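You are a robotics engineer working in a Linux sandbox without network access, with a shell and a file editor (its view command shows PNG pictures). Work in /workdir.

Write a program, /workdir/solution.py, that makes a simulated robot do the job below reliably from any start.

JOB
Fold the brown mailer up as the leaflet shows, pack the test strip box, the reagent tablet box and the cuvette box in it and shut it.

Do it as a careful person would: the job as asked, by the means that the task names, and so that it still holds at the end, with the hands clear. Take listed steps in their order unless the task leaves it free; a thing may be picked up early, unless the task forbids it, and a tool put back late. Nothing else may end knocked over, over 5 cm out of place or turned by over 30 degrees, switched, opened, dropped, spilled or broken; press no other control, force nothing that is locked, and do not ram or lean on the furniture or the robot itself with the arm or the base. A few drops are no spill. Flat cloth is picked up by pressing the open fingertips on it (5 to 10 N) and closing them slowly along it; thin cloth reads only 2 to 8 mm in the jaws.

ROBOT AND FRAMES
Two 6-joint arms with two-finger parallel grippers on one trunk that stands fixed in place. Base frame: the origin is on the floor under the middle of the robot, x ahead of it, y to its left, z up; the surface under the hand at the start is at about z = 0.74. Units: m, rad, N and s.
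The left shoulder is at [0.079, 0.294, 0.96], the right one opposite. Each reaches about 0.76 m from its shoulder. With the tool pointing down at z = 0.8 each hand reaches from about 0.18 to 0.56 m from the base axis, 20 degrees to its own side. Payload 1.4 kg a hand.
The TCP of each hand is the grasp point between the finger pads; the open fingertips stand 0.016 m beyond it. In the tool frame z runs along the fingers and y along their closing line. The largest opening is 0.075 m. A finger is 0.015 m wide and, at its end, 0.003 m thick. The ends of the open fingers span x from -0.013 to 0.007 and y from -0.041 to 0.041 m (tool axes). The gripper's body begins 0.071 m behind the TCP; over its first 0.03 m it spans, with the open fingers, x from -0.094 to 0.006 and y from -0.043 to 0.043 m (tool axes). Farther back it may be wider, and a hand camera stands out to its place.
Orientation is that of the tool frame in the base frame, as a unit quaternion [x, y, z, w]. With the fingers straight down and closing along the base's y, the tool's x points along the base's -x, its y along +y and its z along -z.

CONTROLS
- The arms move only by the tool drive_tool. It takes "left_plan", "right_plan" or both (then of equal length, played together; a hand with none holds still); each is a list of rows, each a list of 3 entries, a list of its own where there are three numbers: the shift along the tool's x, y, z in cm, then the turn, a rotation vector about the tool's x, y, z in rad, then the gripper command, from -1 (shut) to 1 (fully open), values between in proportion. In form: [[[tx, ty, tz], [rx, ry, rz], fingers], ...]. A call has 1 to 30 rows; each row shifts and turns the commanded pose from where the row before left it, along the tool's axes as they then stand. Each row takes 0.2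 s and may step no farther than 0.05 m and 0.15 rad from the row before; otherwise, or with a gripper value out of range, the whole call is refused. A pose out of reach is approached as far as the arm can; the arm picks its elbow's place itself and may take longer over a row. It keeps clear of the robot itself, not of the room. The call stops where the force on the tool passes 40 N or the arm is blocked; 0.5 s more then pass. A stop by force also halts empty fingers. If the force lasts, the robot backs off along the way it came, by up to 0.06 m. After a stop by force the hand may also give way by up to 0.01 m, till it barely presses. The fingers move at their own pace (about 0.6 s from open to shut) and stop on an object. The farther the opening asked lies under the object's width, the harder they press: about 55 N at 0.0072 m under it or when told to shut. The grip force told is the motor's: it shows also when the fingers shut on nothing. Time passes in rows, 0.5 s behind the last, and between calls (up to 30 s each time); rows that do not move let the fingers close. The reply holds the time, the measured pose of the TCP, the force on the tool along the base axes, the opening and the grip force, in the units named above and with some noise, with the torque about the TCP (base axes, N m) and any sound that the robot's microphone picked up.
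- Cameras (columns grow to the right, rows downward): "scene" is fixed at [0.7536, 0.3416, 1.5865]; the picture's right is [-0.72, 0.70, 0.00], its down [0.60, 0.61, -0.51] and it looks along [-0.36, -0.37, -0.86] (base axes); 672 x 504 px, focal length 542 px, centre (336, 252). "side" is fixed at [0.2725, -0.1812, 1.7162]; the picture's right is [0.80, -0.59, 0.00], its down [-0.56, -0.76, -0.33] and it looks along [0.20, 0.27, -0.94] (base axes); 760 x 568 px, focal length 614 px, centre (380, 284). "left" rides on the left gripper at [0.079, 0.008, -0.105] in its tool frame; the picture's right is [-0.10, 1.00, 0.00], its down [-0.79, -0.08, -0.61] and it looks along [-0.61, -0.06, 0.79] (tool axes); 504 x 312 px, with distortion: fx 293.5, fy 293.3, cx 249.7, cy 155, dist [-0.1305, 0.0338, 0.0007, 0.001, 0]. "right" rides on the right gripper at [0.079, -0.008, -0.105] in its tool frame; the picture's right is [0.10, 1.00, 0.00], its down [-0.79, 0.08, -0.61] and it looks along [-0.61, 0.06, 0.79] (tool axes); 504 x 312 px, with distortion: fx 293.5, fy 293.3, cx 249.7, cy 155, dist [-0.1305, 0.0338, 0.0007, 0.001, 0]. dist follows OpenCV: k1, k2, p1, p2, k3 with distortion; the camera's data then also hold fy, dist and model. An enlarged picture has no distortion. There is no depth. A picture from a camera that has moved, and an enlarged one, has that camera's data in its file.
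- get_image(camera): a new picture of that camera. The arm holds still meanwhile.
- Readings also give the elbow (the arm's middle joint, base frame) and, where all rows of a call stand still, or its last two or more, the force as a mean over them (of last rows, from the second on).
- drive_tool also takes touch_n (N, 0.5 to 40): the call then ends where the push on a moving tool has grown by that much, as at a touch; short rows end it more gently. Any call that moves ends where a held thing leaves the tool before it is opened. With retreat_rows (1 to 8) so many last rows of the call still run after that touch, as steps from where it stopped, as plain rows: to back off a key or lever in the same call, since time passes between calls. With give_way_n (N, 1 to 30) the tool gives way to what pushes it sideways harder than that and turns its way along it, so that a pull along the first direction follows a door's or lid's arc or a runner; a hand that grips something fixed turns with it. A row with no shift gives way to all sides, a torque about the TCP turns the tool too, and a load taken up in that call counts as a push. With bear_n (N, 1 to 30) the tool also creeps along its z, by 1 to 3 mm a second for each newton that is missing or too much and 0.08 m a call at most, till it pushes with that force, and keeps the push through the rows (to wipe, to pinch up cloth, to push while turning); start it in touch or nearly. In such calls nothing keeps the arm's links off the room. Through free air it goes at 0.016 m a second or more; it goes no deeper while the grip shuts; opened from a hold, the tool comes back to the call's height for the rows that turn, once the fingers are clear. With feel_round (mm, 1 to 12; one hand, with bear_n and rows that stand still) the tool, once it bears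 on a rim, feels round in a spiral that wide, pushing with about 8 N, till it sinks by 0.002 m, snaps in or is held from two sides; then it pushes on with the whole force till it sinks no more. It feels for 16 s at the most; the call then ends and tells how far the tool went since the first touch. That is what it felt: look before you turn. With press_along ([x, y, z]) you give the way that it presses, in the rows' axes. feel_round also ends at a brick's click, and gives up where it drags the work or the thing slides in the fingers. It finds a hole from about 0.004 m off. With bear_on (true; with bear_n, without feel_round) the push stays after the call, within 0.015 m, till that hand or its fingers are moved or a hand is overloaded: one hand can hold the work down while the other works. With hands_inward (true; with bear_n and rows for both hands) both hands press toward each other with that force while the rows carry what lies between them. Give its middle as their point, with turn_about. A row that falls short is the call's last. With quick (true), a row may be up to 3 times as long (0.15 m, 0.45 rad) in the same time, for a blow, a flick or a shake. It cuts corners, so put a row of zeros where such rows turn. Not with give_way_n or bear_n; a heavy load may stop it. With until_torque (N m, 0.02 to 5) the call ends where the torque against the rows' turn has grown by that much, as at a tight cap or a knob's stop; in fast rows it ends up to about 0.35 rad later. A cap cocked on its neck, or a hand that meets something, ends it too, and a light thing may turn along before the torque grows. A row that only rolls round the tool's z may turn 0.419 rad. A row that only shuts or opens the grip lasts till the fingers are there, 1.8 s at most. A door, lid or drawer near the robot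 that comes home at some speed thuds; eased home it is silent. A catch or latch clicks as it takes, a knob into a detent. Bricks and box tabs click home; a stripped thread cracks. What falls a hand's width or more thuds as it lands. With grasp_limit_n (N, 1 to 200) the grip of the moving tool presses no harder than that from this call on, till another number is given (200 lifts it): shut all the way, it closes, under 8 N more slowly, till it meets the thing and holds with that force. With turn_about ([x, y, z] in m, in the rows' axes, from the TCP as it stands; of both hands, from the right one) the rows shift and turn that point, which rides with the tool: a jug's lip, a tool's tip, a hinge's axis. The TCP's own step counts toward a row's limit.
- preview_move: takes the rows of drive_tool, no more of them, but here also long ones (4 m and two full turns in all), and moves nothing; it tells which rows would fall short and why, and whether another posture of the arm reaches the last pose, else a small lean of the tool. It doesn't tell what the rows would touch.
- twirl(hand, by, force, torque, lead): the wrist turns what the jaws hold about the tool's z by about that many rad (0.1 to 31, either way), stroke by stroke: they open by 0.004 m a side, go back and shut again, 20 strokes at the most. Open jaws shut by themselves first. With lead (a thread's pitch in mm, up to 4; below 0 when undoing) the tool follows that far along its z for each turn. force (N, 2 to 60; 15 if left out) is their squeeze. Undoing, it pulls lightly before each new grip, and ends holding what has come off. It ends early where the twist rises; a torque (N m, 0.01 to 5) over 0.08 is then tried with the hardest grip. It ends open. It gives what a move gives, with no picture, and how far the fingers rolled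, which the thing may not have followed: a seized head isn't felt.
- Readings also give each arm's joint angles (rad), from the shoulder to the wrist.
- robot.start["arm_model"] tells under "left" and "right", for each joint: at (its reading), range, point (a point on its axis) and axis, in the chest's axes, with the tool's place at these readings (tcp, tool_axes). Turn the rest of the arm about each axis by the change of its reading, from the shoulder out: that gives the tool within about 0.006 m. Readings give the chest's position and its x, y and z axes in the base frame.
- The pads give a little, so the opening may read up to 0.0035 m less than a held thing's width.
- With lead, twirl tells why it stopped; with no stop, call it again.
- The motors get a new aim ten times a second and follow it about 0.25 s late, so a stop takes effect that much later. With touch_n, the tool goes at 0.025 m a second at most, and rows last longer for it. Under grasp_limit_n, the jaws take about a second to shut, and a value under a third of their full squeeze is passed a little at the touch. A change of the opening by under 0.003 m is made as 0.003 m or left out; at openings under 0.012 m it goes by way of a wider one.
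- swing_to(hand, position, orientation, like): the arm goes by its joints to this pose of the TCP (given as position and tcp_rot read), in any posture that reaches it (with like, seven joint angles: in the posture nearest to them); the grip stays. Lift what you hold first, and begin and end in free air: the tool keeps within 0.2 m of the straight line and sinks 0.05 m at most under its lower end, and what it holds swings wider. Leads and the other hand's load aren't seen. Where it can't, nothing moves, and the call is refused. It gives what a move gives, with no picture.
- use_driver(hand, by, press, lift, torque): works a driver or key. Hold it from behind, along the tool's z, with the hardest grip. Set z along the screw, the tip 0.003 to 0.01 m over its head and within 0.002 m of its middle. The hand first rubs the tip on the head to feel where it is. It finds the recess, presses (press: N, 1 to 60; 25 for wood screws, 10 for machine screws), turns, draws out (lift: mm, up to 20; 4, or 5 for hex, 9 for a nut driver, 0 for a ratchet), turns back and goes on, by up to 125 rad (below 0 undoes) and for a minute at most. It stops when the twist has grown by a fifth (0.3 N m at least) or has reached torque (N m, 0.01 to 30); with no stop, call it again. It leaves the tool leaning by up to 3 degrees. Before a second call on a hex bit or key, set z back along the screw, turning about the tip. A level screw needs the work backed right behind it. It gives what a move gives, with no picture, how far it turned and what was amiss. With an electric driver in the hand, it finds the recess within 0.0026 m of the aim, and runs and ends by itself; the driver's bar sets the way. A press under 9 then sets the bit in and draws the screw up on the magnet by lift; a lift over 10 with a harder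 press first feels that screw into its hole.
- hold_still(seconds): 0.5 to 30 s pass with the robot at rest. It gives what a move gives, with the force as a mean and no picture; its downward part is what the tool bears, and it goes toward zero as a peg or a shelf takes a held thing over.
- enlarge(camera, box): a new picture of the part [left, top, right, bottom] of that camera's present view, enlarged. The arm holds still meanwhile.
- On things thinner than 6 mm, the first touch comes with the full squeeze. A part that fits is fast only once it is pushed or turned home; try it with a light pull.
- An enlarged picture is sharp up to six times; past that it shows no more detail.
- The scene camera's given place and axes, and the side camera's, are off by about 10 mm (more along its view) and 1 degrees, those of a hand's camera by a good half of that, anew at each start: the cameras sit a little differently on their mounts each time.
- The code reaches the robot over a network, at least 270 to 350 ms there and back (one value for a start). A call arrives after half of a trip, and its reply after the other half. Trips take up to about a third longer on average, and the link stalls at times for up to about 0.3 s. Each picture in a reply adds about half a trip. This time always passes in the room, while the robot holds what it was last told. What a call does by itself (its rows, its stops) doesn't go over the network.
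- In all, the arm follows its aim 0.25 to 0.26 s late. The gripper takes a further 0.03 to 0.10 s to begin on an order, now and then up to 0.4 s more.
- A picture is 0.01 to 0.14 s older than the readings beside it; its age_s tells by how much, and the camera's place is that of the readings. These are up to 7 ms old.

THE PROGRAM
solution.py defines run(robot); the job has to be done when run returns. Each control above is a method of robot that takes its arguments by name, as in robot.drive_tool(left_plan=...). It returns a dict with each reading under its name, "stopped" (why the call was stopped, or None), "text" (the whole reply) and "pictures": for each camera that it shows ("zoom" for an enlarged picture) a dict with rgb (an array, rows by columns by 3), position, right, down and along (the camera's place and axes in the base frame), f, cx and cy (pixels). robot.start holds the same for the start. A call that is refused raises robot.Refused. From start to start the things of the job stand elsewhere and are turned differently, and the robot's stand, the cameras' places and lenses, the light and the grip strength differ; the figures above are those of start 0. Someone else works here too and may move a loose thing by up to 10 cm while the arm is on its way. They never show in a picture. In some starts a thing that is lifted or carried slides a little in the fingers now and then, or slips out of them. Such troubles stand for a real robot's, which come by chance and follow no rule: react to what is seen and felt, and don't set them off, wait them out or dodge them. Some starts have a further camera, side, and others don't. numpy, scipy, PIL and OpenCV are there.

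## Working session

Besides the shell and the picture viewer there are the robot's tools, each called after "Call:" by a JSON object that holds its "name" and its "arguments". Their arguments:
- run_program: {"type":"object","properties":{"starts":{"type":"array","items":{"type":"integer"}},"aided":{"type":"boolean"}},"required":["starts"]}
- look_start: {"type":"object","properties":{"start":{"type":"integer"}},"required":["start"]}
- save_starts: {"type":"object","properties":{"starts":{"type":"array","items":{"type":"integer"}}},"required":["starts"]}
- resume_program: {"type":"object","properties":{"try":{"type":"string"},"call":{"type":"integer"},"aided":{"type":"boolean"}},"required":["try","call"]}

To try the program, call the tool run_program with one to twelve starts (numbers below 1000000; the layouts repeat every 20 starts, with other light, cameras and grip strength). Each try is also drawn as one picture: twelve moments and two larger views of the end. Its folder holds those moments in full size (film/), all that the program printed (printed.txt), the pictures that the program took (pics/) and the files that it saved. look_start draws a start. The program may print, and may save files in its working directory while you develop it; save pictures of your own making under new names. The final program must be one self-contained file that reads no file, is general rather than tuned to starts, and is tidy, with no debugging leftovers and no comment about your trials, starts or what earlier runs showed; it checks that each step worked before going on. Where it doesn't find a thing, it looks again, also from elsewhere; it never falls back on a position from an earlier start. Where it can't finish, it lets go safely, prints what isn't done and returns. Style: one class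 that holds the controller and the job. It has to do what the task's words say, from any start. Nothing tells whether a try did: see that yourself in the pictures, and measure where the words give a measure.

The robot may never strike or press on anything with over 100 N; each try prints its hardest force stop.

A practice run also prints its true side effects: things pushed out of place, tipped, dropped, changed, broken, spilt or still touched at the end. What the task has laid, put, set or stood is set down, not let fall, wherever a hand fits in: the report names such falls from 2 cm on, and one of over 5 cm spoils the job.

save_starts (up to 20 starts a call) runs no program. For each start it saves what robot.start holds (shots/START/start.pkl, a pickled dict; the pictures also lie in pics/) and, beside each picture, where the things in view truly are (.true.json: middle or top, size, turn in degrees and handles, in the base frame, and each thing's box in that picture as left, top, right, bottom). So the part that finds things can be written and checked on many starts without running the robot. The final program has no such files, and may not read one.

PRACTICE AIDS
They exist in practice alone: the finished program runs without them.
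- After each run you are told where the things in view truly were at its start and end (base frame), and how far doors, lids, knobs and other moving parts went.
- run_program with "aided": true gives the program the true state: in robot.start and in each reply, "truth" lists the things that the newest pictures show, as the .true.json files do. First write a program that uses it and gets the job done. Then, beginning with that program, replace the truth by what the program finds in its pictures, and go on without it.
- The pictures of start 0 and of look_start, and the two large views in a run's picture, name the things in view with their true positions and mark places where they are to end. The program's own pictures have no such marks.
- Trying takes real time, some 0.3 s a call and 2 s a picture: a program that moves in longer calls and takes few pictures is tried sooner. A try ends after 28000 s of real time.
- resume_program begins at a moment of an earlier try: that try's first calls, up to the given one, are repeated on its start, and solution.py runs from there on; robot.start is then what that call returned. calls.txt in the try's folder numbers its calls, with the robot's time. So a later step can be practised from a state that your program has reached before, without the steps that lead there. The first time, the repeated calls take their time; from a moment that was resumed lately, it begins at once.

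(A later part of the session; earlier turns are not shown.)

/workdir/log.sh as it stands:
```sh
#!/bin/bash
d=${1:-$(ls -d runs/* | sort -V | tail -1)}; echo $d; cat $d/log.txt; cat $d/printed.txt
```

Call:
{"name": "resume_program", "arguments": {"try": "043_start16", "call": 124, "aided": true}}

```text
start 16: the program ran to its end; ended at 292 s after 20 calls; force stops 0; side effects: kit box front is still touched; picture: runs/048_start16/film.png
truly, at the start (base frame, m): brown mailer middle [0.356, 0.009, 0.741], turned -85.0 degrees; test strip box middle [0.516, 0.378, 0.748], turned 173.0 degrees; brown mailer inside top [0.36, 0.01, 0.743], turned -85.0 degrees; reagent tablet box middle [0.301, 0.296, 0.749], turned -110.0 degrees; cuvette box middle [0.278, -0.244, 0.748], turned -64.0 degrees; brown mailer right outer wall middle [0.367, -0.119, 0.741], turned to -0.0 degrees (shut 90.0, open 0.0); brown mailer right front ear middle [0.284, -0.117, 0.741], turned to -0.0 degrees (shut 90.0, open 0.0); brown mailer right wall top middle [0.371, -0.153, 0.741], turned to 0.0 degrees (shut 90.0, open 0.0); brown mailer left inner wall middle [0.338, 0.204, 0.741], turned to 0.0 degrees (shut 90.0, open 0.0); brown mailer right inner wall middle [0.374, -0.186, 0.741], turned to 0.0 degrees (shut 90.0, open 0.0); brown mailer front wall middle [0.272, 0.002, 0.741], turned to 0.0 degrees (shut 90.0, open 0.0); brown mailer right back ear middle [0.449, -0.102, 0.741], turned to 0.0 degrees (shut 90.0, open 0.0); brown mailer left wall top middle [0.341, 0.171, 0.741], turned to 0.0 degrees (shut 90.0, open 0.0); brown mailer back wall middle [0.44, 0.017, 0.741], turned to -0.0 degrees (shut 90.0, open 0.0); brown mailer left outer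 wall middle [0.344, 0.138, 0.741], turned to -0.0 degrees (shut 90.0, open 0.0); brown mailer left back ear middle [0.428, 0.135, 0.741], turned to 0.0 degrees (shut 90.0, open 0.0)
truly, at the end (base frame, m): brown mailer middle [0.404, -0.009, 0.742], turned -89.0 degrees; test strip box middle [0.516, 0.378, 0.748], turned 173.0 degrees; brown mailer inside top [0.408, -0.009, 0.743], turned -89.0 degrees; reagent tablet box middle [0.301, 0.296, 0.749], turned -110.0 degrees; cuvette box middle [0.25, -0.258, 0.748], turned -47.0 degrees; brown mailer right front ear middle [0.339, -0.125, 0.771], turned to -32.0 degrees (shut 90.0, open 0.0); brown mailer front wall middle [0.35, -0.01, 0.772], turned to 89.9 degrees (shut 90.0, open 0.0); brown mailer left wall top middle [0.403, 0.086, 0.803], turned to 79.8 degrees (shut 90.0, open 0.0); brown mailer left lid wing middle [0.457, 0.101, 0.855], turned to 8.3 degrees (shut 90.0, open 0.0); brown mailer right outer wall middle [0.406, -0.138, 0.742], turned to 0.8 degrees (shut 90.0, open 0.0); brown mailer left front ear middle [0.372, 0.086, 0.771], turned to 89.5 degrees (shut 90.0, open 0.0); brown mailer left inner wall middle [0.403, 0.083, 0.774], turned to 99.5 degrees (shut 90.0, open 0.0); brown mailer left outer wall middle [0.403, 0.09, 0.772], turned to 89.6 degrees (shut 90.0, open 0.0); brown mailer left back ear middle [0.434, 0.087, 0.771], turned to 89.5 degrees (shut 90.0, open 0.0); brown mailer right wall top middle [0.407, -0.172, 0.742], turned to 1.0 degrees (shut 90.0, open 0.0); brown mailer right back ear middle [0.466, -0.126, 0.77], turned to -12.8 degrees (shut 90.0, open 0.0)
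truly, parts that move: brown mailer right outer wall turns from 90 (shut) to 0 (open) degrees: -0 at the start, -0 to 0.8 on the way, 0.8 at the end; brown mailer right front ear turns from 90 (shut) to 0 (open) degrees: -0 at the start, -32 to -0 on the way, -32 at the end; brown mailer right wall top turns from 90 (shut) to 0 (open) degrees: 0 at the start, 0 to 1 on the way, 1 at the end; brown mailer left inner wall turns from 90 (shut) to 0 (open) degrees: 0 at the start, 0 to 110.7 on the way, 99.5 at the end; brown mailer right inner wall turns from 90 (shut) to 0 (open) degrees: 0 at the start, 0 to 0 on the way, 0 at the end; brown mailer front wall turns from 90 (shut) to 0 (open) degrees: 0 at the start, 0 to 90.3 on the way, 89.9 at the end; brown mailer right back ear turns from 90 (shut) to 0 (open) degrees: 0 at the start, -12.8 to 0 on the way, -12.8 at the end; brown mailer left wall top turns from 90 (shut) to 0 (open) degrees: 0 at the start, 0 to 85.5 on the way, 79.8 at the end
```

```bash
cd /workdir; ./log.sh | sed 's/ lw=.*//; s/front=.* li=/li=/' | paste - - 
```

```text
runs/048_start16	low #125 | l [-13.1  83.9  21.4] e[-5.1 -2.1 -0.6] F[-3.  0.  0.] g32.4 
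      M[ 1. -1.] 0deg back=83.4 li=67.1 lo=89.6 lt=85.5	pinch18 #126 | l [-11.4  89.4  24.2] e[-3.4 -3.6  1.2] F[-3.  3.  2.] g18.3 
      M[ 1. -1.] 0deg back=83.7 li=86.0 lo=90.0 lt=80.6	pinch22 #127 | l [-11.1  93.8  24.2] e[-3.1  0.8  1.2] F[-4.  3.  2.] g9.0 
      M[ 1. -1.] 0deg back=83.7 li=110.7 lo=90.1 lt=69.3	slide22 #128 | l [-11.7  94.7  23.2] e[-3.7  0.7  1.2] F[-0. -1. 12.] g9.0 
      M[ 1. -1.] 0deg back=83.7 li=110.5 lo=90.0 lt=69.6	slide20 #129 | l [-13.1  94.5  21.4] e[-5.1  0.5  1.4] F[-2.  0. 19.] g9.0 
      M[ 1. -1.] 0deg back=83.7 li=106.1 lo=89.9 lt=74.1	slide17 #130 | l [-13.8  95.6  18.2] e[-5.8  1.6  1.2] F[-2.  2. 24.] g9.3 heard: click, click 
      M[ 1. -1.] 0deg back=85.9 li=100.2 lo=90.0 lt=80.2	slide14 #131 | l [-14.9  96.5  13.9] e[-6.9  2.5 -0.1] F[-2.  1. 24.] g9.3 
      M[ 1. -1.] 0deg back=87.3 li=100.1 lo=90.2 lt=80.3	slide11 #132 | l [-15.1  96.9  11.2] e[-7.1  2.9  0.2] F[-2.  1. 23.] g9.3 
slide8 #133 | l [-14.6  96.8   8.5] e[-6.6  2.8  0.5] F[-1.  1. 23.] g9.0 	easy #134 | l [-9.5 94.2 12.7] e[-1.5  0.2  2.2] F[ 0.  0. -1.] g9.0 
      M[ 1. -1.] 0deg back=87.4 li=100.1 lo=90.1 lt=80.3	open #135 | l [-9.7 93.8 15.1] e[-1.7 -0.2  1.1] F[ 1. -1. -2.] g19.8 
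      M[ 1. -1.] 0deg back=87.7 li=99.5 lo=89.6 lt=79.7	up #136 | l [-43.7  92.8  74.8] e[-1.9 -2.2  1.2] F[ 3. -3. -1.] g22.8 
      M[ 1. -1.] 0deg li=99.5 lo=89.6 lt=79.7	over #137 | l [-7.1 93.8 71.1] e[-2.1 -0.7  3.1] F[-2.  1.  1.] g0.0 
      M[ 1. -1.] 0deg li=99.5 lo=89.6 lt=79.7	press6 #138 | l [-11.   96.1  65.2] e[-6.   1.6 -0.8] F[-0. -0.  3.] g0.0 
      M[ 1. -1.] 0deg li=99.5 lo=89.6 lt=79.7	press12 #139 | l [-11.8  96.5  64.4] e[-6.8  2.  -1.6] F[ 0. -0.  8.] g0.0 
press18 #140 | l [-12.7  96.7  63.2] e[-7.7  2.2 -2.8] F[-1.  1. 13.] g0.0 	press24 #141 | l [-14.1  97.5  62.3] e[-9.1  3.  -3.7] F[ 1. -1. 18.] g0.0 
press30 #142 | l [-16.8  98.8  60.1] e[-11.8   4.3  -5.9] F[ 1. -0. 23.] g0.0 	      M[ 1. -1.] 0deg li=99.5 lo=89.7 lt=79.7
off #143 | l [-26.4  94.  111.5] e[-1.4 -0.5  1.5] F[-0. -0. -1.] g0.0 	      M[ 1. -1.] 0deg li=99.5 lo=89.6 lt=79.8
== checkpoint sideL call 143 t 291.4 real 87	
```

```bash
cd /workdir; ls; cat p1_geom.py p2_vision.py
```

```text
__pycache__
build.sh
cal1.py
cal2.py
cal3.py
cal4.py
cal5.py
cal6.py
dev.py
exp.py
geo.py
k.py
lib0.py
log.sh
montage.py
mos.py
mos2.py
p1_geom.py
p2_vision.py
p3_ctrl.py
p4_job.py
pics
rect.py
rect2.py
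runs
shots
show.sh
solution.py
start0
t.py
top.py
v
vis.py
"""Folds a roll-end mailer from its flat blank, packs three small boxes in it and shuts it.

Lengths are in mm and angles in degrees. The mailer's own frame has its origin on the table under
the middle of the floor panel, u toward the lid, v to the left and z up.
"""
import cv2
import numpy as np
from scipy.optimize import least_squares
from scipy.spatial.transform import Rotation

HANDS = ('left', 'right')
SIDE = {'left': 1, 'right': -1}
TABLE = 740.0
CARD = 3.0
TIP = 16.0
OPEN = 75.0
JOINTS = [0, 1, 3, 4, 5, 6]
U, V, Z = np.eye(3)

# An arm's errors: joint offsets, turn and shift of its mount, turn and shift of its camera (rad, mm).
USUAL_ERRORS = np.r_[0, 0.018, 0, 0, 0, 0, 0, -0.0165, 0, 0, 0, -2.5, np.zeros(6)]
ERROR_SPREAD = np.r_[0.015, 0.008, 0.006, 0.06, 0.06, 0.05, 0.006, 0.006, 0.004, 18, 12, 3, [0.008] * 3, [4] * 3]
WRIST_SAG = (7e-5, 6e-5)  # rad per mm that the hand's weight hangs off the two wrist joints
JOINT_STIFFNESS = np.array([300, 400, 250, 17, 15, 11]) * 1000.0  # N mm per rad
FINGER_ENDS = np.array([[5.1, 39.8, 15.5], [5.1, -39.8, 15.5]])  # as the hand's camera sees them


def blank_panels():
    """Name -> (parent, point on the crease, crease axis, outline) for every panel of the blank."""
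    def both(half):
        return half + [(u, -v) for u, v in half[::-1]]

    panels = {
        'floor': (None, None, None, both([(-54, 98), (54, 98)])),
        'front': ('floor', (-54, 0), V, both([(-54, 95), (-114.5, 95)])),
        'back': ('floor', (54, 0), -V, both([(54, 95), (115, 95)])),
        'lid': ('back', (115, 0), -V, both([(115, 87), (220, 87)])),
        'flap': ('lid', (220, 0), -V, both([(220, 82), (253, 82), (263, 79), (271, 71), (273.7, 61)]))}
    ear = [(57, 95), (57.3, 140.5), (61, 144), (97.5, 144), (112.5, 120), (112.5, 95)]
    for hand, k in SIDE.items():
        for name, parent, crease, outline in (
                ('front ear', 'front', 95, [(-u, v) for u, v in ear]),
                ('back ear', 'back', 95, ear),
                ('outer', 'floor', 98.3, [(-55, 98.3), (-55, 159.4), (55, 159.4), (55, 98.3)]),
                ('top', hand + ' outer', 159.4, [(-51.5, 159.4), (-51.5, 166), (51.5, 166), (51.5, 159.4)]),
                ('inner', hand + ' top', 166, [(-51.5, 166), (-47.7, 224.5), (47.7, 224.5), (51.5, 166)]),
                ('front tab', hand + ' inner', 224.5, [(-38.5, 224.5), (-36.5, 228), (-20.5, 228), (-18, 224.5)]),
                ('back tab', hand + ' inner', 224.5, [(38.5, 224.5), (36.5, 228), (20.5, 228), (18, 224.5)]),
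                ('wing', 'lid', 87, [(117.5, 87), (121, 102), (129, 114), (143, 127), (162, 138.5),
                                     (195, 138.5), (212, 87)])):
            panels[f'{hand} {name}'] = (parent, (0, k * crease), k * U, [(u, k * v) for u, v in outline])
    return panels


PANELS = blank_panels()


def turn(vector):
    """The rotation matrix of a rotation vector in rad."""
    return cv2.Rodrigues(np.asarray(vector, float))[0]


def turn_vector(matrix):
    return Rotation.from_matrix(matrix).as_rotvec()


def about(axis, degrees):
    return turn(np.asarray(axis, float) * np.radians(degrees))


def cos_sin(degrees):
    return np.cos(np.radians(degrees)), np.sin(np.radians(degrees))


def attitude(heading, lean_u=0, lean_v=0):
    """A tool orientation: the fingers flare toward heading, and the wrist leans toward u and v."""
    return about(V, lean_u) @ about(U, -lean_v) @ about(Z, heading) @ np.diag([-1.0, 1.0, -1.0])


def frame_of(place):
    """Rotation and origin of a thing that lies on the table at (x, y, yaw)."""
    return about(Z, place[2]), np.array([place[0], place[1], TABLE])


def panel_frames(folds):
    """Rotation and shift of each panel in the mailer's frame, given the angles of the creases."""
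    frames = {}
    for name, (parent, point, axis, _) in PANELS.items():
        rot, shift = frames.get(parent, (np.eye(3), np.zeros(3)))
        if parent and folds.get(name):
            bend, pivot = about(axis, folds[name]), np.array([*point, CARD / 2])
            rot, shift = rot @ bend, shift + rot @ (pivot - bend @ pivot)
        frames[name] = rot, shift
    return frames


def chain(arm, joints):
    """TCP, tool axes, joint points and joint axes of the nominal arm at these joint angles."""
    rot, shift, points, axes = np.eye(3), np.zeros(3), [], []
    for point, axis, angle in zip(arm['points'], arm['axes'], joints - arm['at']):
        points.append(rot @ point + shift)
        axes.append(rot @ axis)
        step = turn(axis * angle)
        rot, shift = rot @ step, shift + rot @ (point - step @ point)
    return rot @ arm['tcp'] + shift, rot @ arm['tool'], np.array(points), np.array(axes)


def true_chain(arm, joints, errors):
    """Like chain, with the arm's errors: six joint offsets, then the turn and shift of its mount."""
    tcp, tool, points, axes = chain(arm, joints)
    hand = tcp + tool @ [-35, 0, -85]
    sag = np.zeros(6)
    for j in (3, 4):
        sag[j] = WRIST_SAG[j - 3] * np.cross(hand - points[j], -Z) @ axes[j]
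    tcp, tool, points, axes = chain(arm, joints + errors[:6] + sag)
    rot, foot = turn(errors[6:9]), arm['points'][0]
    shift = foot - rot @ foot + errors[9:12]
    return rot @ tcp + shift, rot @ tool, points @ rot.T + shift, axes @ rot.T


def solve_joints(forward, tcp, tool, joints):
    """The joint angles near the given ones at which forward() gives this pose, and the miss in mm."""
    for _ in range(40):
        at, rot, points, axes = forward(joints)
        miss = np.r_[tcp - at, 200 * turn_vector(tool @ rot.T)]
        if np.linalg.norm(miss) < 0.02:
            break
        slope = np.r_[np.cross(axes, at - points).T, 200 * axes.T]
        step = np.linalg.solve(slope.T @ slope + 10 * np.eye(6), slope.T @ miss)
        joints = joints + step * min(1, 0.4 / np.abs(step).max())
    return joints, np.linalg.norm(miss)


def nominal_arm(model, chest):
    axes = np.array(model['axis'])[JOINTS]
    return {'at': np.array(model['at'])[JOINTS], 'range': np.array(model['range'])[JOINTS],
            'axes': axes / np.linalg.norm(axes, axis=1, keepdims=True),
            'points': (np.array(model['point'])[JOINTS] + chest) * 1000,
            'tcp': (np.array(model['tcp']) + chest) * 1000,
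            'tool': Rotation.from_matrix(np.array(model['tool_axes']).T).as_matrix()}


def rim_samples(spacing=4.0):
    """For each panel, points along the top and bottom of its outline and the outline's direction."""
    samples = {}
    for name, panel in PANELS.items():
        corners = np.array(panel[3], float)
        points, ways = [], []
        for a, b in zip(corners, np.roll(corners, -1, 0)):
            length = np.linalg.norm(b - a)
            count = max(1, round(length / spacing))
            for k in range(count):
                for z in (0, CARD):
                    points.append([*(a + (b - a) * (k + 0.5) / count), z])
                    ways.append([*((b - a) / length), 0])
        solid = np.array([[*corner, z] for corner in corners for z in (0, CARD)])
        samples[name] = np.array(points), np.array(ways), solid
    return samples


RIMS = rim_samples()


def to_pixels(view, points):
    """Pixels of points that are given in the camera's own axes."""
    xy = points[:, :2] / np.maximum(points[:, 2:], 1e-3)
    if view.get('dist') is not None:
        k1, k2, p1, p2 = view['dist'][:4]
        r2 = np.minimum((xy ** 2).sum(1, keepdims=True), 1.6)
        x, y = xy[:, :1], xy[:, 1:]
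        xy = xy * (1 + k1 * r2 + k2 * r2 * r2) + np.c_[2 * p1 * x * y + p2 * (r2 + 2 * x * x),
                                                       p1 * (r2 + 2 * y * y) + 2 * p2 * x * y]
    return xy * [view['f'], view.get('fy', view['f'])] + [view['cx'], view['cy']]


def project(view, points):
    return to_pixels(view, (np.atleast_2d(points) - view['eye']) @ view['rot'].T)


def nudged(view, change):
    """The view with its camera turned about a point in front of it, and shifted."""
    rot = turn(change[:3]) @ view['rot']
    pivot = view['eye'] + view['depth'] * view['rot'][2]
    return {**view, 'rot': rot, 'eye': pivot - rot.T @ (view['depth'] * Z + change[3:])}


def sample(image, pixels):
    pixels = pixels.astype(np.float32)
    return cv2.remap(image, pixels[..., 0], pixels[..., 1], cv2.INTER_LINEAR, borderMode=cv2.BORDER_CONSTANT)


def own_fingers(rgb):
    """Where a hand camera's picture shows the dark gripper it rides on."""
    light = cv2.GaussianBlur(rgb.max(2).astype(np.float32), (0, 0), 1)
    dark = (light < 0.22 * np.percentile(light, 85)).astype(np.uint8)
    dark[:100] = 0
    dark[-3:] = 1
    labels = cv2.connectedComponents(dark)[1]
    return cv2.dilate((labels == labels[-1, 0]).astype(np.uint8), np.ones((7, 7))) > 0


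def brownness(rgb):
    """1 on brown card, -1 on the blue table and about 0 on grey things, in light and in shadow."""
    smooth = cv2.GaussianBlur(rgb.astype(np.float32), (0, 0), 0.7)
    red, blue, light = smooth[..., 0], smooth[..., 2], smooth.mean(2)
    hue = (red - blue) / (red + blue + 12)
    lit = light > 0.8 * np.percentile(light, 60)
    card, table = hue[lit & (hue > 0.08)], hue[lit & (hue < -0.08)]
    high = np.median(card) if len(card) > 200 else 0.22
    low = np.median(table) if len(table) > 200 else -0.22
    return np.clip((hue - (high + low) / 2) / (0.3 * (high - low)), -1, 1).astype(np.float32)


def placed_frames(place, folds):
    rot, origin = frame_of(place)
    return {name: (rot @ r, rot @ t + origin) for name, (r, t) in panel_frames(folds).items()}


def silhouette(view, frames):
    """The mailer's outline in a view: panel numbers, points in their panels, pixels, outward normals."""
    height, width = view['rgb'].shape[:2]
    mask = np.zeros((height * 4, width * 4), np.uint8)
    parts = []
    for number, (name, (points, ways, solid)) in enumerate(RIMS.items()):
        rot = view['rot'] @ frames[name][0]
        shift = view['rot'] @ (frames[name][1] - view['eye'])
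        seen = points @ rot.T + shift
        hull = np.r_[seen, solid @ rot.T + shift]
        hull = hull[hull[:, 2] > 15]
        if len(hull) > 2:
            corners = np.clip((to_pixels(view, hull) + 0.5) * 4, -2e4, 2e4).astype(np.int32)
            cv2.fillConvexPoly(mask, cv2.convexHull(corners), 1)
        parts.append((np.full(len(points), number), points, seen, seen + 0.5 * ways @ rot.T))
    numbers, points, seen, ahead = map(np.concatenate, zip(*parts))
    pixels = to_pixels(view, seen)
    along = to_pixels(view, ahead) - pixels
    normals = along[:, ::-1] * [1, -1] / (np.linalg.norm(along, axis=1, keepdims=True) + 1e-9)

    def covered(distance):
        return sample(mask, ((pixels + normals * distance + 0.5) * 4 - 0.5)[None])[0] > 0

    normals[covered(2) & ~covered(-2)] *= -1
    keep = (seen[:, 2] > 20) & (pixels > 5).all(1) & (pixels < [width - 6, height - 6]).all(1)
    keep &= ~covered(0.7) & ~covered(3) & ~covered(5) & covered(-2) & covered(-5)
    return numbers[keep], points[keep], pixels[keep], normals[keep]


def card_edges(brown, pixels, normals, reach):
    """How far along each normal the card gives way to the table, and where it clearly does."""
    steps = np.arange(-reach - 4, reach + 4.1, 0.5)
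    profile = sample(brown, pixels[:, None] + normals[:, None] * steps[None, :, None])
    sums = np.cumsum(np.pad(profile, ((0, 0), (1, 0))), 1)
    at, rows = np.arange(8, len(steps) - 8), np.arange(len(pixels))
    inside, outside = (sums[:, at] - sums[:, at - 8]) / 8, (sums[:, at + 1] - sums[:, at + 9]) / 8
    score = np.where((inside > 0.35) & (outside > 0.35), inside + outside - 0.3 * (steps[at] / reach) ** 2, -9)
    best = score.argmax(1)
    near = profile[rows[:, None], at[best][:, None] + np.arange(-3, 4)]
    return steps[at[best]] + 0.25 * near.sum(1), score[rows, best] > 0.8


def fit_mailer(views, place, folds, place_doubt, fold_doubts=None, camera_doubt=(0.2, 0.7), reach=30):
    """Moves the mailer, its creases and the cameras, each within its doubt, till the outline fits."""
    names = list(fold_doubts or {})
    doubt = np.r_[place_doubt, [fold_doubts[name] for name in names],
                  np.tile(np.repeat([np.radians(camera_doubt[0]), camera_doubt[1]], 3), len(views))]
    first = 3 + len(names)

    def state(z):
        x = z * doubt
        bent = {**folds, **{name: folds.get(name, 0) + x[3 + k] for k, name in enumerate(names)}}
        return place + x[:3], bent, [nudged(view, x[first + 6 * k:][:6]) for k, view in enumerate(views)]

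    def misses(z):
        where, bent, cameras = state(z)
        rots, shifts = map(np.array, zip(*placed_frames(where, bent).values()))
        return np.concatenate([
            ((project(camera, np.einsum('nij,nj->ni', rots[numbers], points) + shifts[numbers]) - found)
             * normals).sum(1) for camera, (numbers, points, found, normals) in zip(cameras, matches)])

    z = np.zeros(len(doubt))
    for span in [s for s in (48, 36, 24, 16, 10, 6) if s <= reach * 1.2] + [4, 3, 3]:
        where, bent, cameras = state(z)
        frames, matches, expected = placed_frames(where, bent), [], []
        for camera in cameras:
            numbers, points, pixels, normals = silhouette(camera, frames)
            if len(pixels):
                offset, clear = card_edges(camera['brown'], pixels, normals, span)
                expected.append(numbers[~sample(camera['hidden'], pixels[None])[0].astype(bool)])
            else:
                offset, clear = np.zeros(0), np.zeros(0, bool)
            matches.append((numbers[clear], points[clear], (pixels + normals * offset[:, None])[clear],
                            normals[clear]))
        if sum(len(match[0]) for match in matches) < 12:
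            return None
        miss = misses(z)
        slope = np.stack([(misses(z + 1e-3 * e) - miss) / 1e-3 for e in np.eye(len(z))], 1)
        for k in range(5):
            scale = max(span / (3 + 1.5 * k), 0.7)
            weight = 0.25 / (scale ** 2 + miss ** 2)
            information = slope.T @ (slope * weight[:, None]) + np.eye(len(z))
            step = -np.linalg.solve(information, slope.T @ (weight * miss) + z)
            z, miss = z + step, miss + slope @ step
    where, bent, cameras = state(z)
    good = np.concatenate([match[0] for match in matches])[np.abs(miss) < 1.5]
    return {'place': where, 'folds': bent, 'views': cameras,
            'spread': np.linalg.inv(information) * np.outer(doubt, doubt),
            'found': dict(zip(PANELS, np.bincount(good, minlength=len(PANELS)))),
            'expected': dict(zip(PANELS, np.bincount(np.concatenate(expected), minlength=len(PANELS)))),
            'count': len(good)}


def fingertip_pixel(light, guess):
    """The end of the dark finger that points up near this pixel."""
    col, row = np.round(guess).astype(int)
    window = cv2.resize(light[row - 30:row + 30, col - 28:col + 28], None, fx=4, fy=4,
                        interpolation=cv2.INTER_CUBIC)
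    dark = window < (np.percentile(window, 5) + np.median(window[:100])) / 2
    _, labels, stats, _ = cv2.connectedComponentsWithStats(dark.astype(np.uint8))
    finger = labels == 1 + stats[1:, cv2.CC_STAT_AREA].argmax()
    top = min(np.argmax(finger.sum(1) >= 8), len(finger) - 13)
    return np.array([(np.flatnonzero(finger[top + 12]).mean() + 0.5) / 4 + col - 28.5, top / 4 + row - 30.5])
```

```bash
cd /workdir; cat p3_ctrl.py p4_job.py
```

```text
class Trouble(Exception):
    """A step of the job could not be done."""


class MailerPacker:
    """The controller of both arms, and the job."""

    def __init__(self, robot):
        self.robot = robot
        self.reading = robot.start
        chest = np.array(robot.start['chest position'])
        self.arms = {hand: nominal_arm(robot.start['arm_model'][hand], chest) for hand in HANDS}
        self.errors = {hand: USUAL_ERRORS.copy() for hand in HANDS}
        self.aim = {hand: self.read_pose(hand) for hand in HANDS}
        self.opening = {hand: self.gap(hand) for hand in HANDS}
        self.place = None
        self.folds = {}

    # ---- Where the hands are

    def read_pose(self, hand):
        return (np.array(self.reading[hand + '_position']) * 1000,
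                Rotation.from_quat(self.reading[hand + '_tcp_rot']).as_matrix())

    def gap(self, hand):
        return self.reading[hand + '_finger_gap'] * 1000

    def joints(self, hand):
        coarse = np.array(self.reading[hand + '_joint angles'])[JOINTS]
        return solve_joints(lambda q: chain(self.arms[hand], q), *self.read_pose(hand), coarse)[0]

    def pose(self, hand, place=None):
        """Where the middle between the fingertips truly is, and the attitude, in the mailer's frame."""
        tcp, tool = true_chain(self.arms[hand], self.joints(hand), self.errors[hand])[:2]
        rot, origin = frame_of(self.place if place is None else place)
        return rot.T @ (tcp + TIP * tool[:, 2] - origin), rot.T @ tool

    def force(self, hand):
        return frame_of(self.place)[0].T @ self.reading[hand + '_wrist_force']

    # ---- Moving

    def command_for(self, hand, tip, tool, push, joints, place):
        """The pose to command, and its joints, so that the fingertips stand at tip and exert push."""
        arm, errors = self.arms[hand], self.errors[hand]
        rot, origin = frame_of(place)
        tip, tool = rot @ tip + origin, rot @ tool
        joints = solve_joints(lambda q: true_chain(arm, q, errors), tip - TIP * tool[:, 2], tool, joints)[0]
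        points, axes = true_chain(arm, joints, errors)[2:]
        give = (np.cross(axes, tip - points) @ (rot @ push[:3]) + axes @ (rot @ push[3:])) / JOINT_STIFFNESS
        return chain(arm, joints + give)[:2], joints

    def move(self, left=None, right=None, step=45, spin=8, place=None, **options):
        """Drives each hand through its stations, both in step with each other; tells if all went.

        A station is (tip, attitude[, opening[, push]]). step and spin limit a row, in mm and degrees.
        """
        place = self.place if place is None else place
        ways = {hand: [] if way is None else way if isinstance(way, list) else [way]
                for hand, way in zip(HANDS, (left, right))}
        joints = {hand: self.joints(hand) for hand in HANDS}
        rows, trail = {hand: [] for hand in HANDS}, {hand: [self.aim[hand]] for hand in HANDS}
        for k in range(max(map(len, ways.values()))):
            ends = dict(self.aim)
            for hand in HANDS:
                if k < len(ways[hand]):
                    tip, tool, opening, push = (*ways[hand][k], None, None)[:4]
                    push = np.r_[[] if push is None else push, np.zeros(6)][:6]
                    ends[hand], joints[hand] = self.command_for(hand, np.array(tip, float), tool, push,
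                                                                joints[hand], place)
                    self.opening[hand] = self.opening[hand] if opening is None else opening
            shifts = {h: ends[h][0] + TIP * ends[h][1][:, 2] - self.aim[h][0] - TIP * self.aim[h][1][:, 2]
                      for h in HANDS}
            turns = {h: turn_vector(self.aim[h][1].T @ ends[h][1]) for h in HANDS}
            count = int(np.ceil(max(0.5, *(np.linalg.norm(shifts[h]) / step for h in HANDS),
                                    *(np.degrees(np.linalg.norm(turns[h])) / spin for h in HANDS))))
            for hand in HANDS:
                for _ in range(count):
                    tcp, tool = self.aim[hand]
                    turned = tool @ turn(turns[hand] / count)
                    shift = shifts[hand] / count + TIP * (tool[:, 2] - turned[:, 2])
                    rows[hand].append([(tool.T @ shift / 10).tolist(), (turns[hand] / count).tolist(),
                                       float(np.clip(2 * self.opening[hand] / OPEN - 1, -1, 1))])
                    self.aim[hand] = tcp + shift, turned
                    trail[hand].append(self.aim[hand])
        for k in range(0, len(rows['left']), 30):
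            self.reading = self.robot.drive_tool(left_plan=rows['left'][k:k + 30],
                                                 right_plan=rows['right'][k:k + 30], **options)
            if self.reading['stopped'] or 'out of reach' in self.reading['text']:
                for hand in HANDS:
                    if ways[hand] or 'touch_n' not in options:
                        self.aim[hand] = self.read_pose(hand)
                return False
        return True

    # ---- Seeing

    def view_of(self, name, picture):
        """A picture with its camera's true pose and the maps that the fits use."""
        view = {key: picture[key] for key in ('rgb', 'f', 'fy', 'cx', 'cy', 'dist') if key in picture}
        view['rot'] = Rotation.from_matrix([picture['right'], picture['down'], picture['along']]).as_matrix()
        view['eye'] = np.array(picture['position']) * 1000
        view['brown'] = brownness(view['rgb'])
        view['hidden'] = np.zeros(view['brown'].shape, np.uint8)
        view['depth'] = 900.0
        if name in HANDS:
            tcp, tool = self.read_pose(name)
            view.update(depth=145.0, joints=self.joints(name), gap=self.gap(name),
                        mount=(view['rot'] @ tool, tool.T @ (view['eye'] - tcp)))
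            view['rot'], view['eye'] = self.hand_camera(name, view, self.errors[name])
            view['hidden'] = own_fingers(view['rgb']).astype(np.uint8)
            view['brown'][view['hidden'] > 0] = 0
        return view

    def hand_camera(self, hand, view, errors):
        tcp, tool = true_chain(self.arms[hand], view['joints'], errors)[:2]
        return view['mount'][0] @ turn(-errors[12:15]) @ tool.T, tcp + tool @ (view['mount'][1] + errors[15:])

    def look(self, name):
        reply = self.robot.get_image(camera=name)
        self.reading = {**self.reading, **reply}
        return self.view_of(name, reply['pictures'][name])

    def solve_errors(self, shots):
        """Finds both arms' errors and the blank's place from hand pictures fitted to the flat blank."""
        start = self.place.copy()
        ends = {}
        for hand in HANDS:
            views = [view for name, view, _ in shots if name == hand]
            light = np.percentile([view['rgb'].max(2) for view in views], 70, axis=0).astype(np.float32)
            rot, eye = views[0]['mount']
            ends[hand] = views[0], [fingertip_pixel(light, guess)
                                    for guess in to_pixels(views[0], (FINGER_ENDS - eye) @ rot.T)]

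        def state(z):
            return ({hand: USUAL_ERRORS + ERROR_SPREAD * z[18 * k:][:18] for k, hand in enumerate(HANDS)},
                    start + z[36:] * [30, 30, 5])

        def misses(z):
            errors, place = state(z)
            (old_rot, old_origin), (new_rot, new_origin) = frame_of(start), frame_of(place)
            back = old_rot @ new_rot.T
            out = [z]
            for hand, view, weight in shots:
                rot, eye = self.hand_camera(hand, view, errors[hand])
                rot, eye = rot @ back.T, back @ (eye - new_origin) + old_origin
                out.append(weight @ np.r_[turn_vector(view['rot'] @ rot.T),
                                          view['rot'] @ (eye + view['depth'] * rot[2] - view['eye'])
                                          - view['depth'] * Z])
            for hand, (view, pixels) in ends.items():
                rot, eye = view['mount'][0] @ turn(-errors[hand][12:15]), view['mount'][1] + errors[hand][15:]
                out.append(2 * (to_pixels(view, (FINGER_ENDS - eye) @ rot.T) - pixels).ravel())
            return np.concatenate(out)

        result = least_squares(misses, np.zeros(39), loss='soft_l1', f_scale=2, max_nfev=15)
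        self.errors, self.place = state(result.x)
        return result.cost / len(shots)

    def calibrate(self):
        """Looks at the flat blank from several postures to learn where the hands truly are."""
        postures = [(-40, 130, 160, 0, 0, 0), (0, 170, 70, 0, 0, 25), (110, 130, 60, 0, -20, 15),
                    (30, 170, 80, -90, 0, 0), (0, 125, 100, 45, 0, 10), (-50, 125, 70, -20, -12, 0)]
        level = np.array([np.clip(self.place[0], 330, 380), self.place[1], 0])
        shots = []
        for u, v, z, heading, lean_u, lean_v in postures:
            self.move(**{hand: [([u, k * v, z], attitude(k * heading, lean_u, k * lean_v), OPEN)] * 2
                         for hand, k in SIDE.items()}, place=level)
            for hand in HANDS:
                fit = fit_mailer([self.look(hand)], self.place, {}, [1e-3] * 3, camera_doubt=(4.5, 15), reach=36)
                if fit and fit['count'] > 70:
                    spread = 2 * fit['spread'][3:, 3:] + np.diag([np.radians(0.1) ** 2] * 3 + [0.16] * 3)
                    shots.append((hand, fit['views'][0], np.linalg.cholesky(np.linalg.inv(spread)).T))
        return self.solve_errors(shots), len(shots)

    # ---- The folds

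    def drag(self, goal, press=12):
        """Slides the mailer to goal under both hands' fingertips."""
        start, ways = self.place.copy(), {}
        count = int(max(np.linalg.norm((goal - start)[:2]) / 10, abs(goal[2] - start[2]) / 4)) + 1
        for hand, k in SIDE.items():
            def at(place, z):
                return about(Z, place[2]) @ [-10, k * 135, z] + [place[0], place[1], 0]
            tool = about(Z, (start[2] + goal[2]) / 2) @ attitude(k * 60, 0, k * 10)
            pull = at(goal, 0) - at(start, 0)
            push = press * (0.3 * pull / (np.linalg.norm(pull) + 1) - Z)
            ways[hand] = ([(at(start, z), tool, 0) for z in (50, 8, 3)] + [(at(start, 2), tool, 0, -press * Z)]
                          + [(at(start + (goal - start) * f, 2), tool, 0, push) for f in np.linspace(0, 1, count + 1)]
                          + [(at(goal, 2), tool, 0, -press * Z), (at(goal, 4), tool, 0), (at(goal, 40), tool, 0)])
        return self.move(**ways, place=np.zeros(3))

    def lever_stations(self, panel, edge, outward, heading, width, angles, press, grip=0, share=0.0):
        """Stations of a hand that has one finger on a panel's edge and the other at its crease."""
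        stations = []
        for angle in angles:
            rot, shift = panel_frames({**self.folds, panel: angle})[panel]
            tool = rot @ turn(np.cross(Z, outward) * 3 / width) @ attitude(heading)
            across = tool[:, 1] * np.sign(tool[:, 1] @ rot @ outward)
            force = -press * Z
            stations.append((rot @ [*edge, 0] + shift - 1.2 * Z - across * width / 2, tool, grip,
                             np.r_[force, np.cross(across * width * (share - 0.5), force)]))
        return stations

    def vise(self, hand, back=0, opening=0, press=0, wall=None, tilt=0):
        """The station of a hand that pinches the front wall, or stands back from there."""
        k = SIDE[hand]
        bend = about(V, (self.folds['front'] if wall is None else wall) - 90)
        tool = bend @ attitude(-k * 90, 0, k * 36)
        tip = [-54, k * 58, CARD / 2] + bend @ (32 * Z) - back * tool[:, 2]
        pivot = k * (98 if self.folds.get(hand + ' outer', 0) > 45 else 228) * V
        roll = about(U, -k * np.degrees(tilt / (abs(pivot[1]) + 228)))
        return roll @ (tip - pivot) + pivot, roll @ tool, opening, -press * Z

    def ear_stations(self, hand, end, angles, off=5, push=0):
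        k, name = SIDE[hand], f'{hand} {end} ear'
        tool = attitude(k * 80, -30, k * 33) if end == 'back' else attitude(k * 72, 2, k * 30)
        stations = []
        for angle in angles:
            rot, shift = panel_frames({**self.folds, name: angle})[name]
            stations.append((rot @ [88 if end == 'back' else -88, k * 133, -off] + shift, tool, 0, push * rot[:, 2]))
        return stations

    def roll_stations(self, hand):
        """Stations that stand a side wall up, roll its inner wall over and straddle the two."""
        k, stations = SIDE[hand], []
        for v, z, lean_u, lean_v, opening, push_v, push_z in (
                (205, 9, -10, 56, 0, 0, 0), (198, 30, -12, 56, 0, -0.5, 1.5), (183, 56, -16, 56, 0, -1, 1.5),
                (160, 82, -20, 56, 30, -1.5, 1), (132, 98, -24, 56, 58, -2, 0.5), (104, 103, -28, 56, 60, -2.5, 0),
                (84, 102, -28, 56, 60, -5, -1), (68, 97, -28, 54, 60, -4.5, -3), (54, 80, -28, 35, 56, -2, -5),
                (50, 62, -28, 18, 54, 0, -6), (50, 45, -28, 5, 52, 2, -6), (54, 28, -28, 0, 48, 3, -5),
                (56, 20, -28, 0, 46, 3, -3)):
            tool = about(U, -k * lean_v) @ attitude(0, lean_u, 0)
            tip = [-8, k * v, z] + k * tool[:, 1] * opening / 2
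            stations.append((tip, tool, opening, [0, k * push_v, push_z]))
        return stations
```

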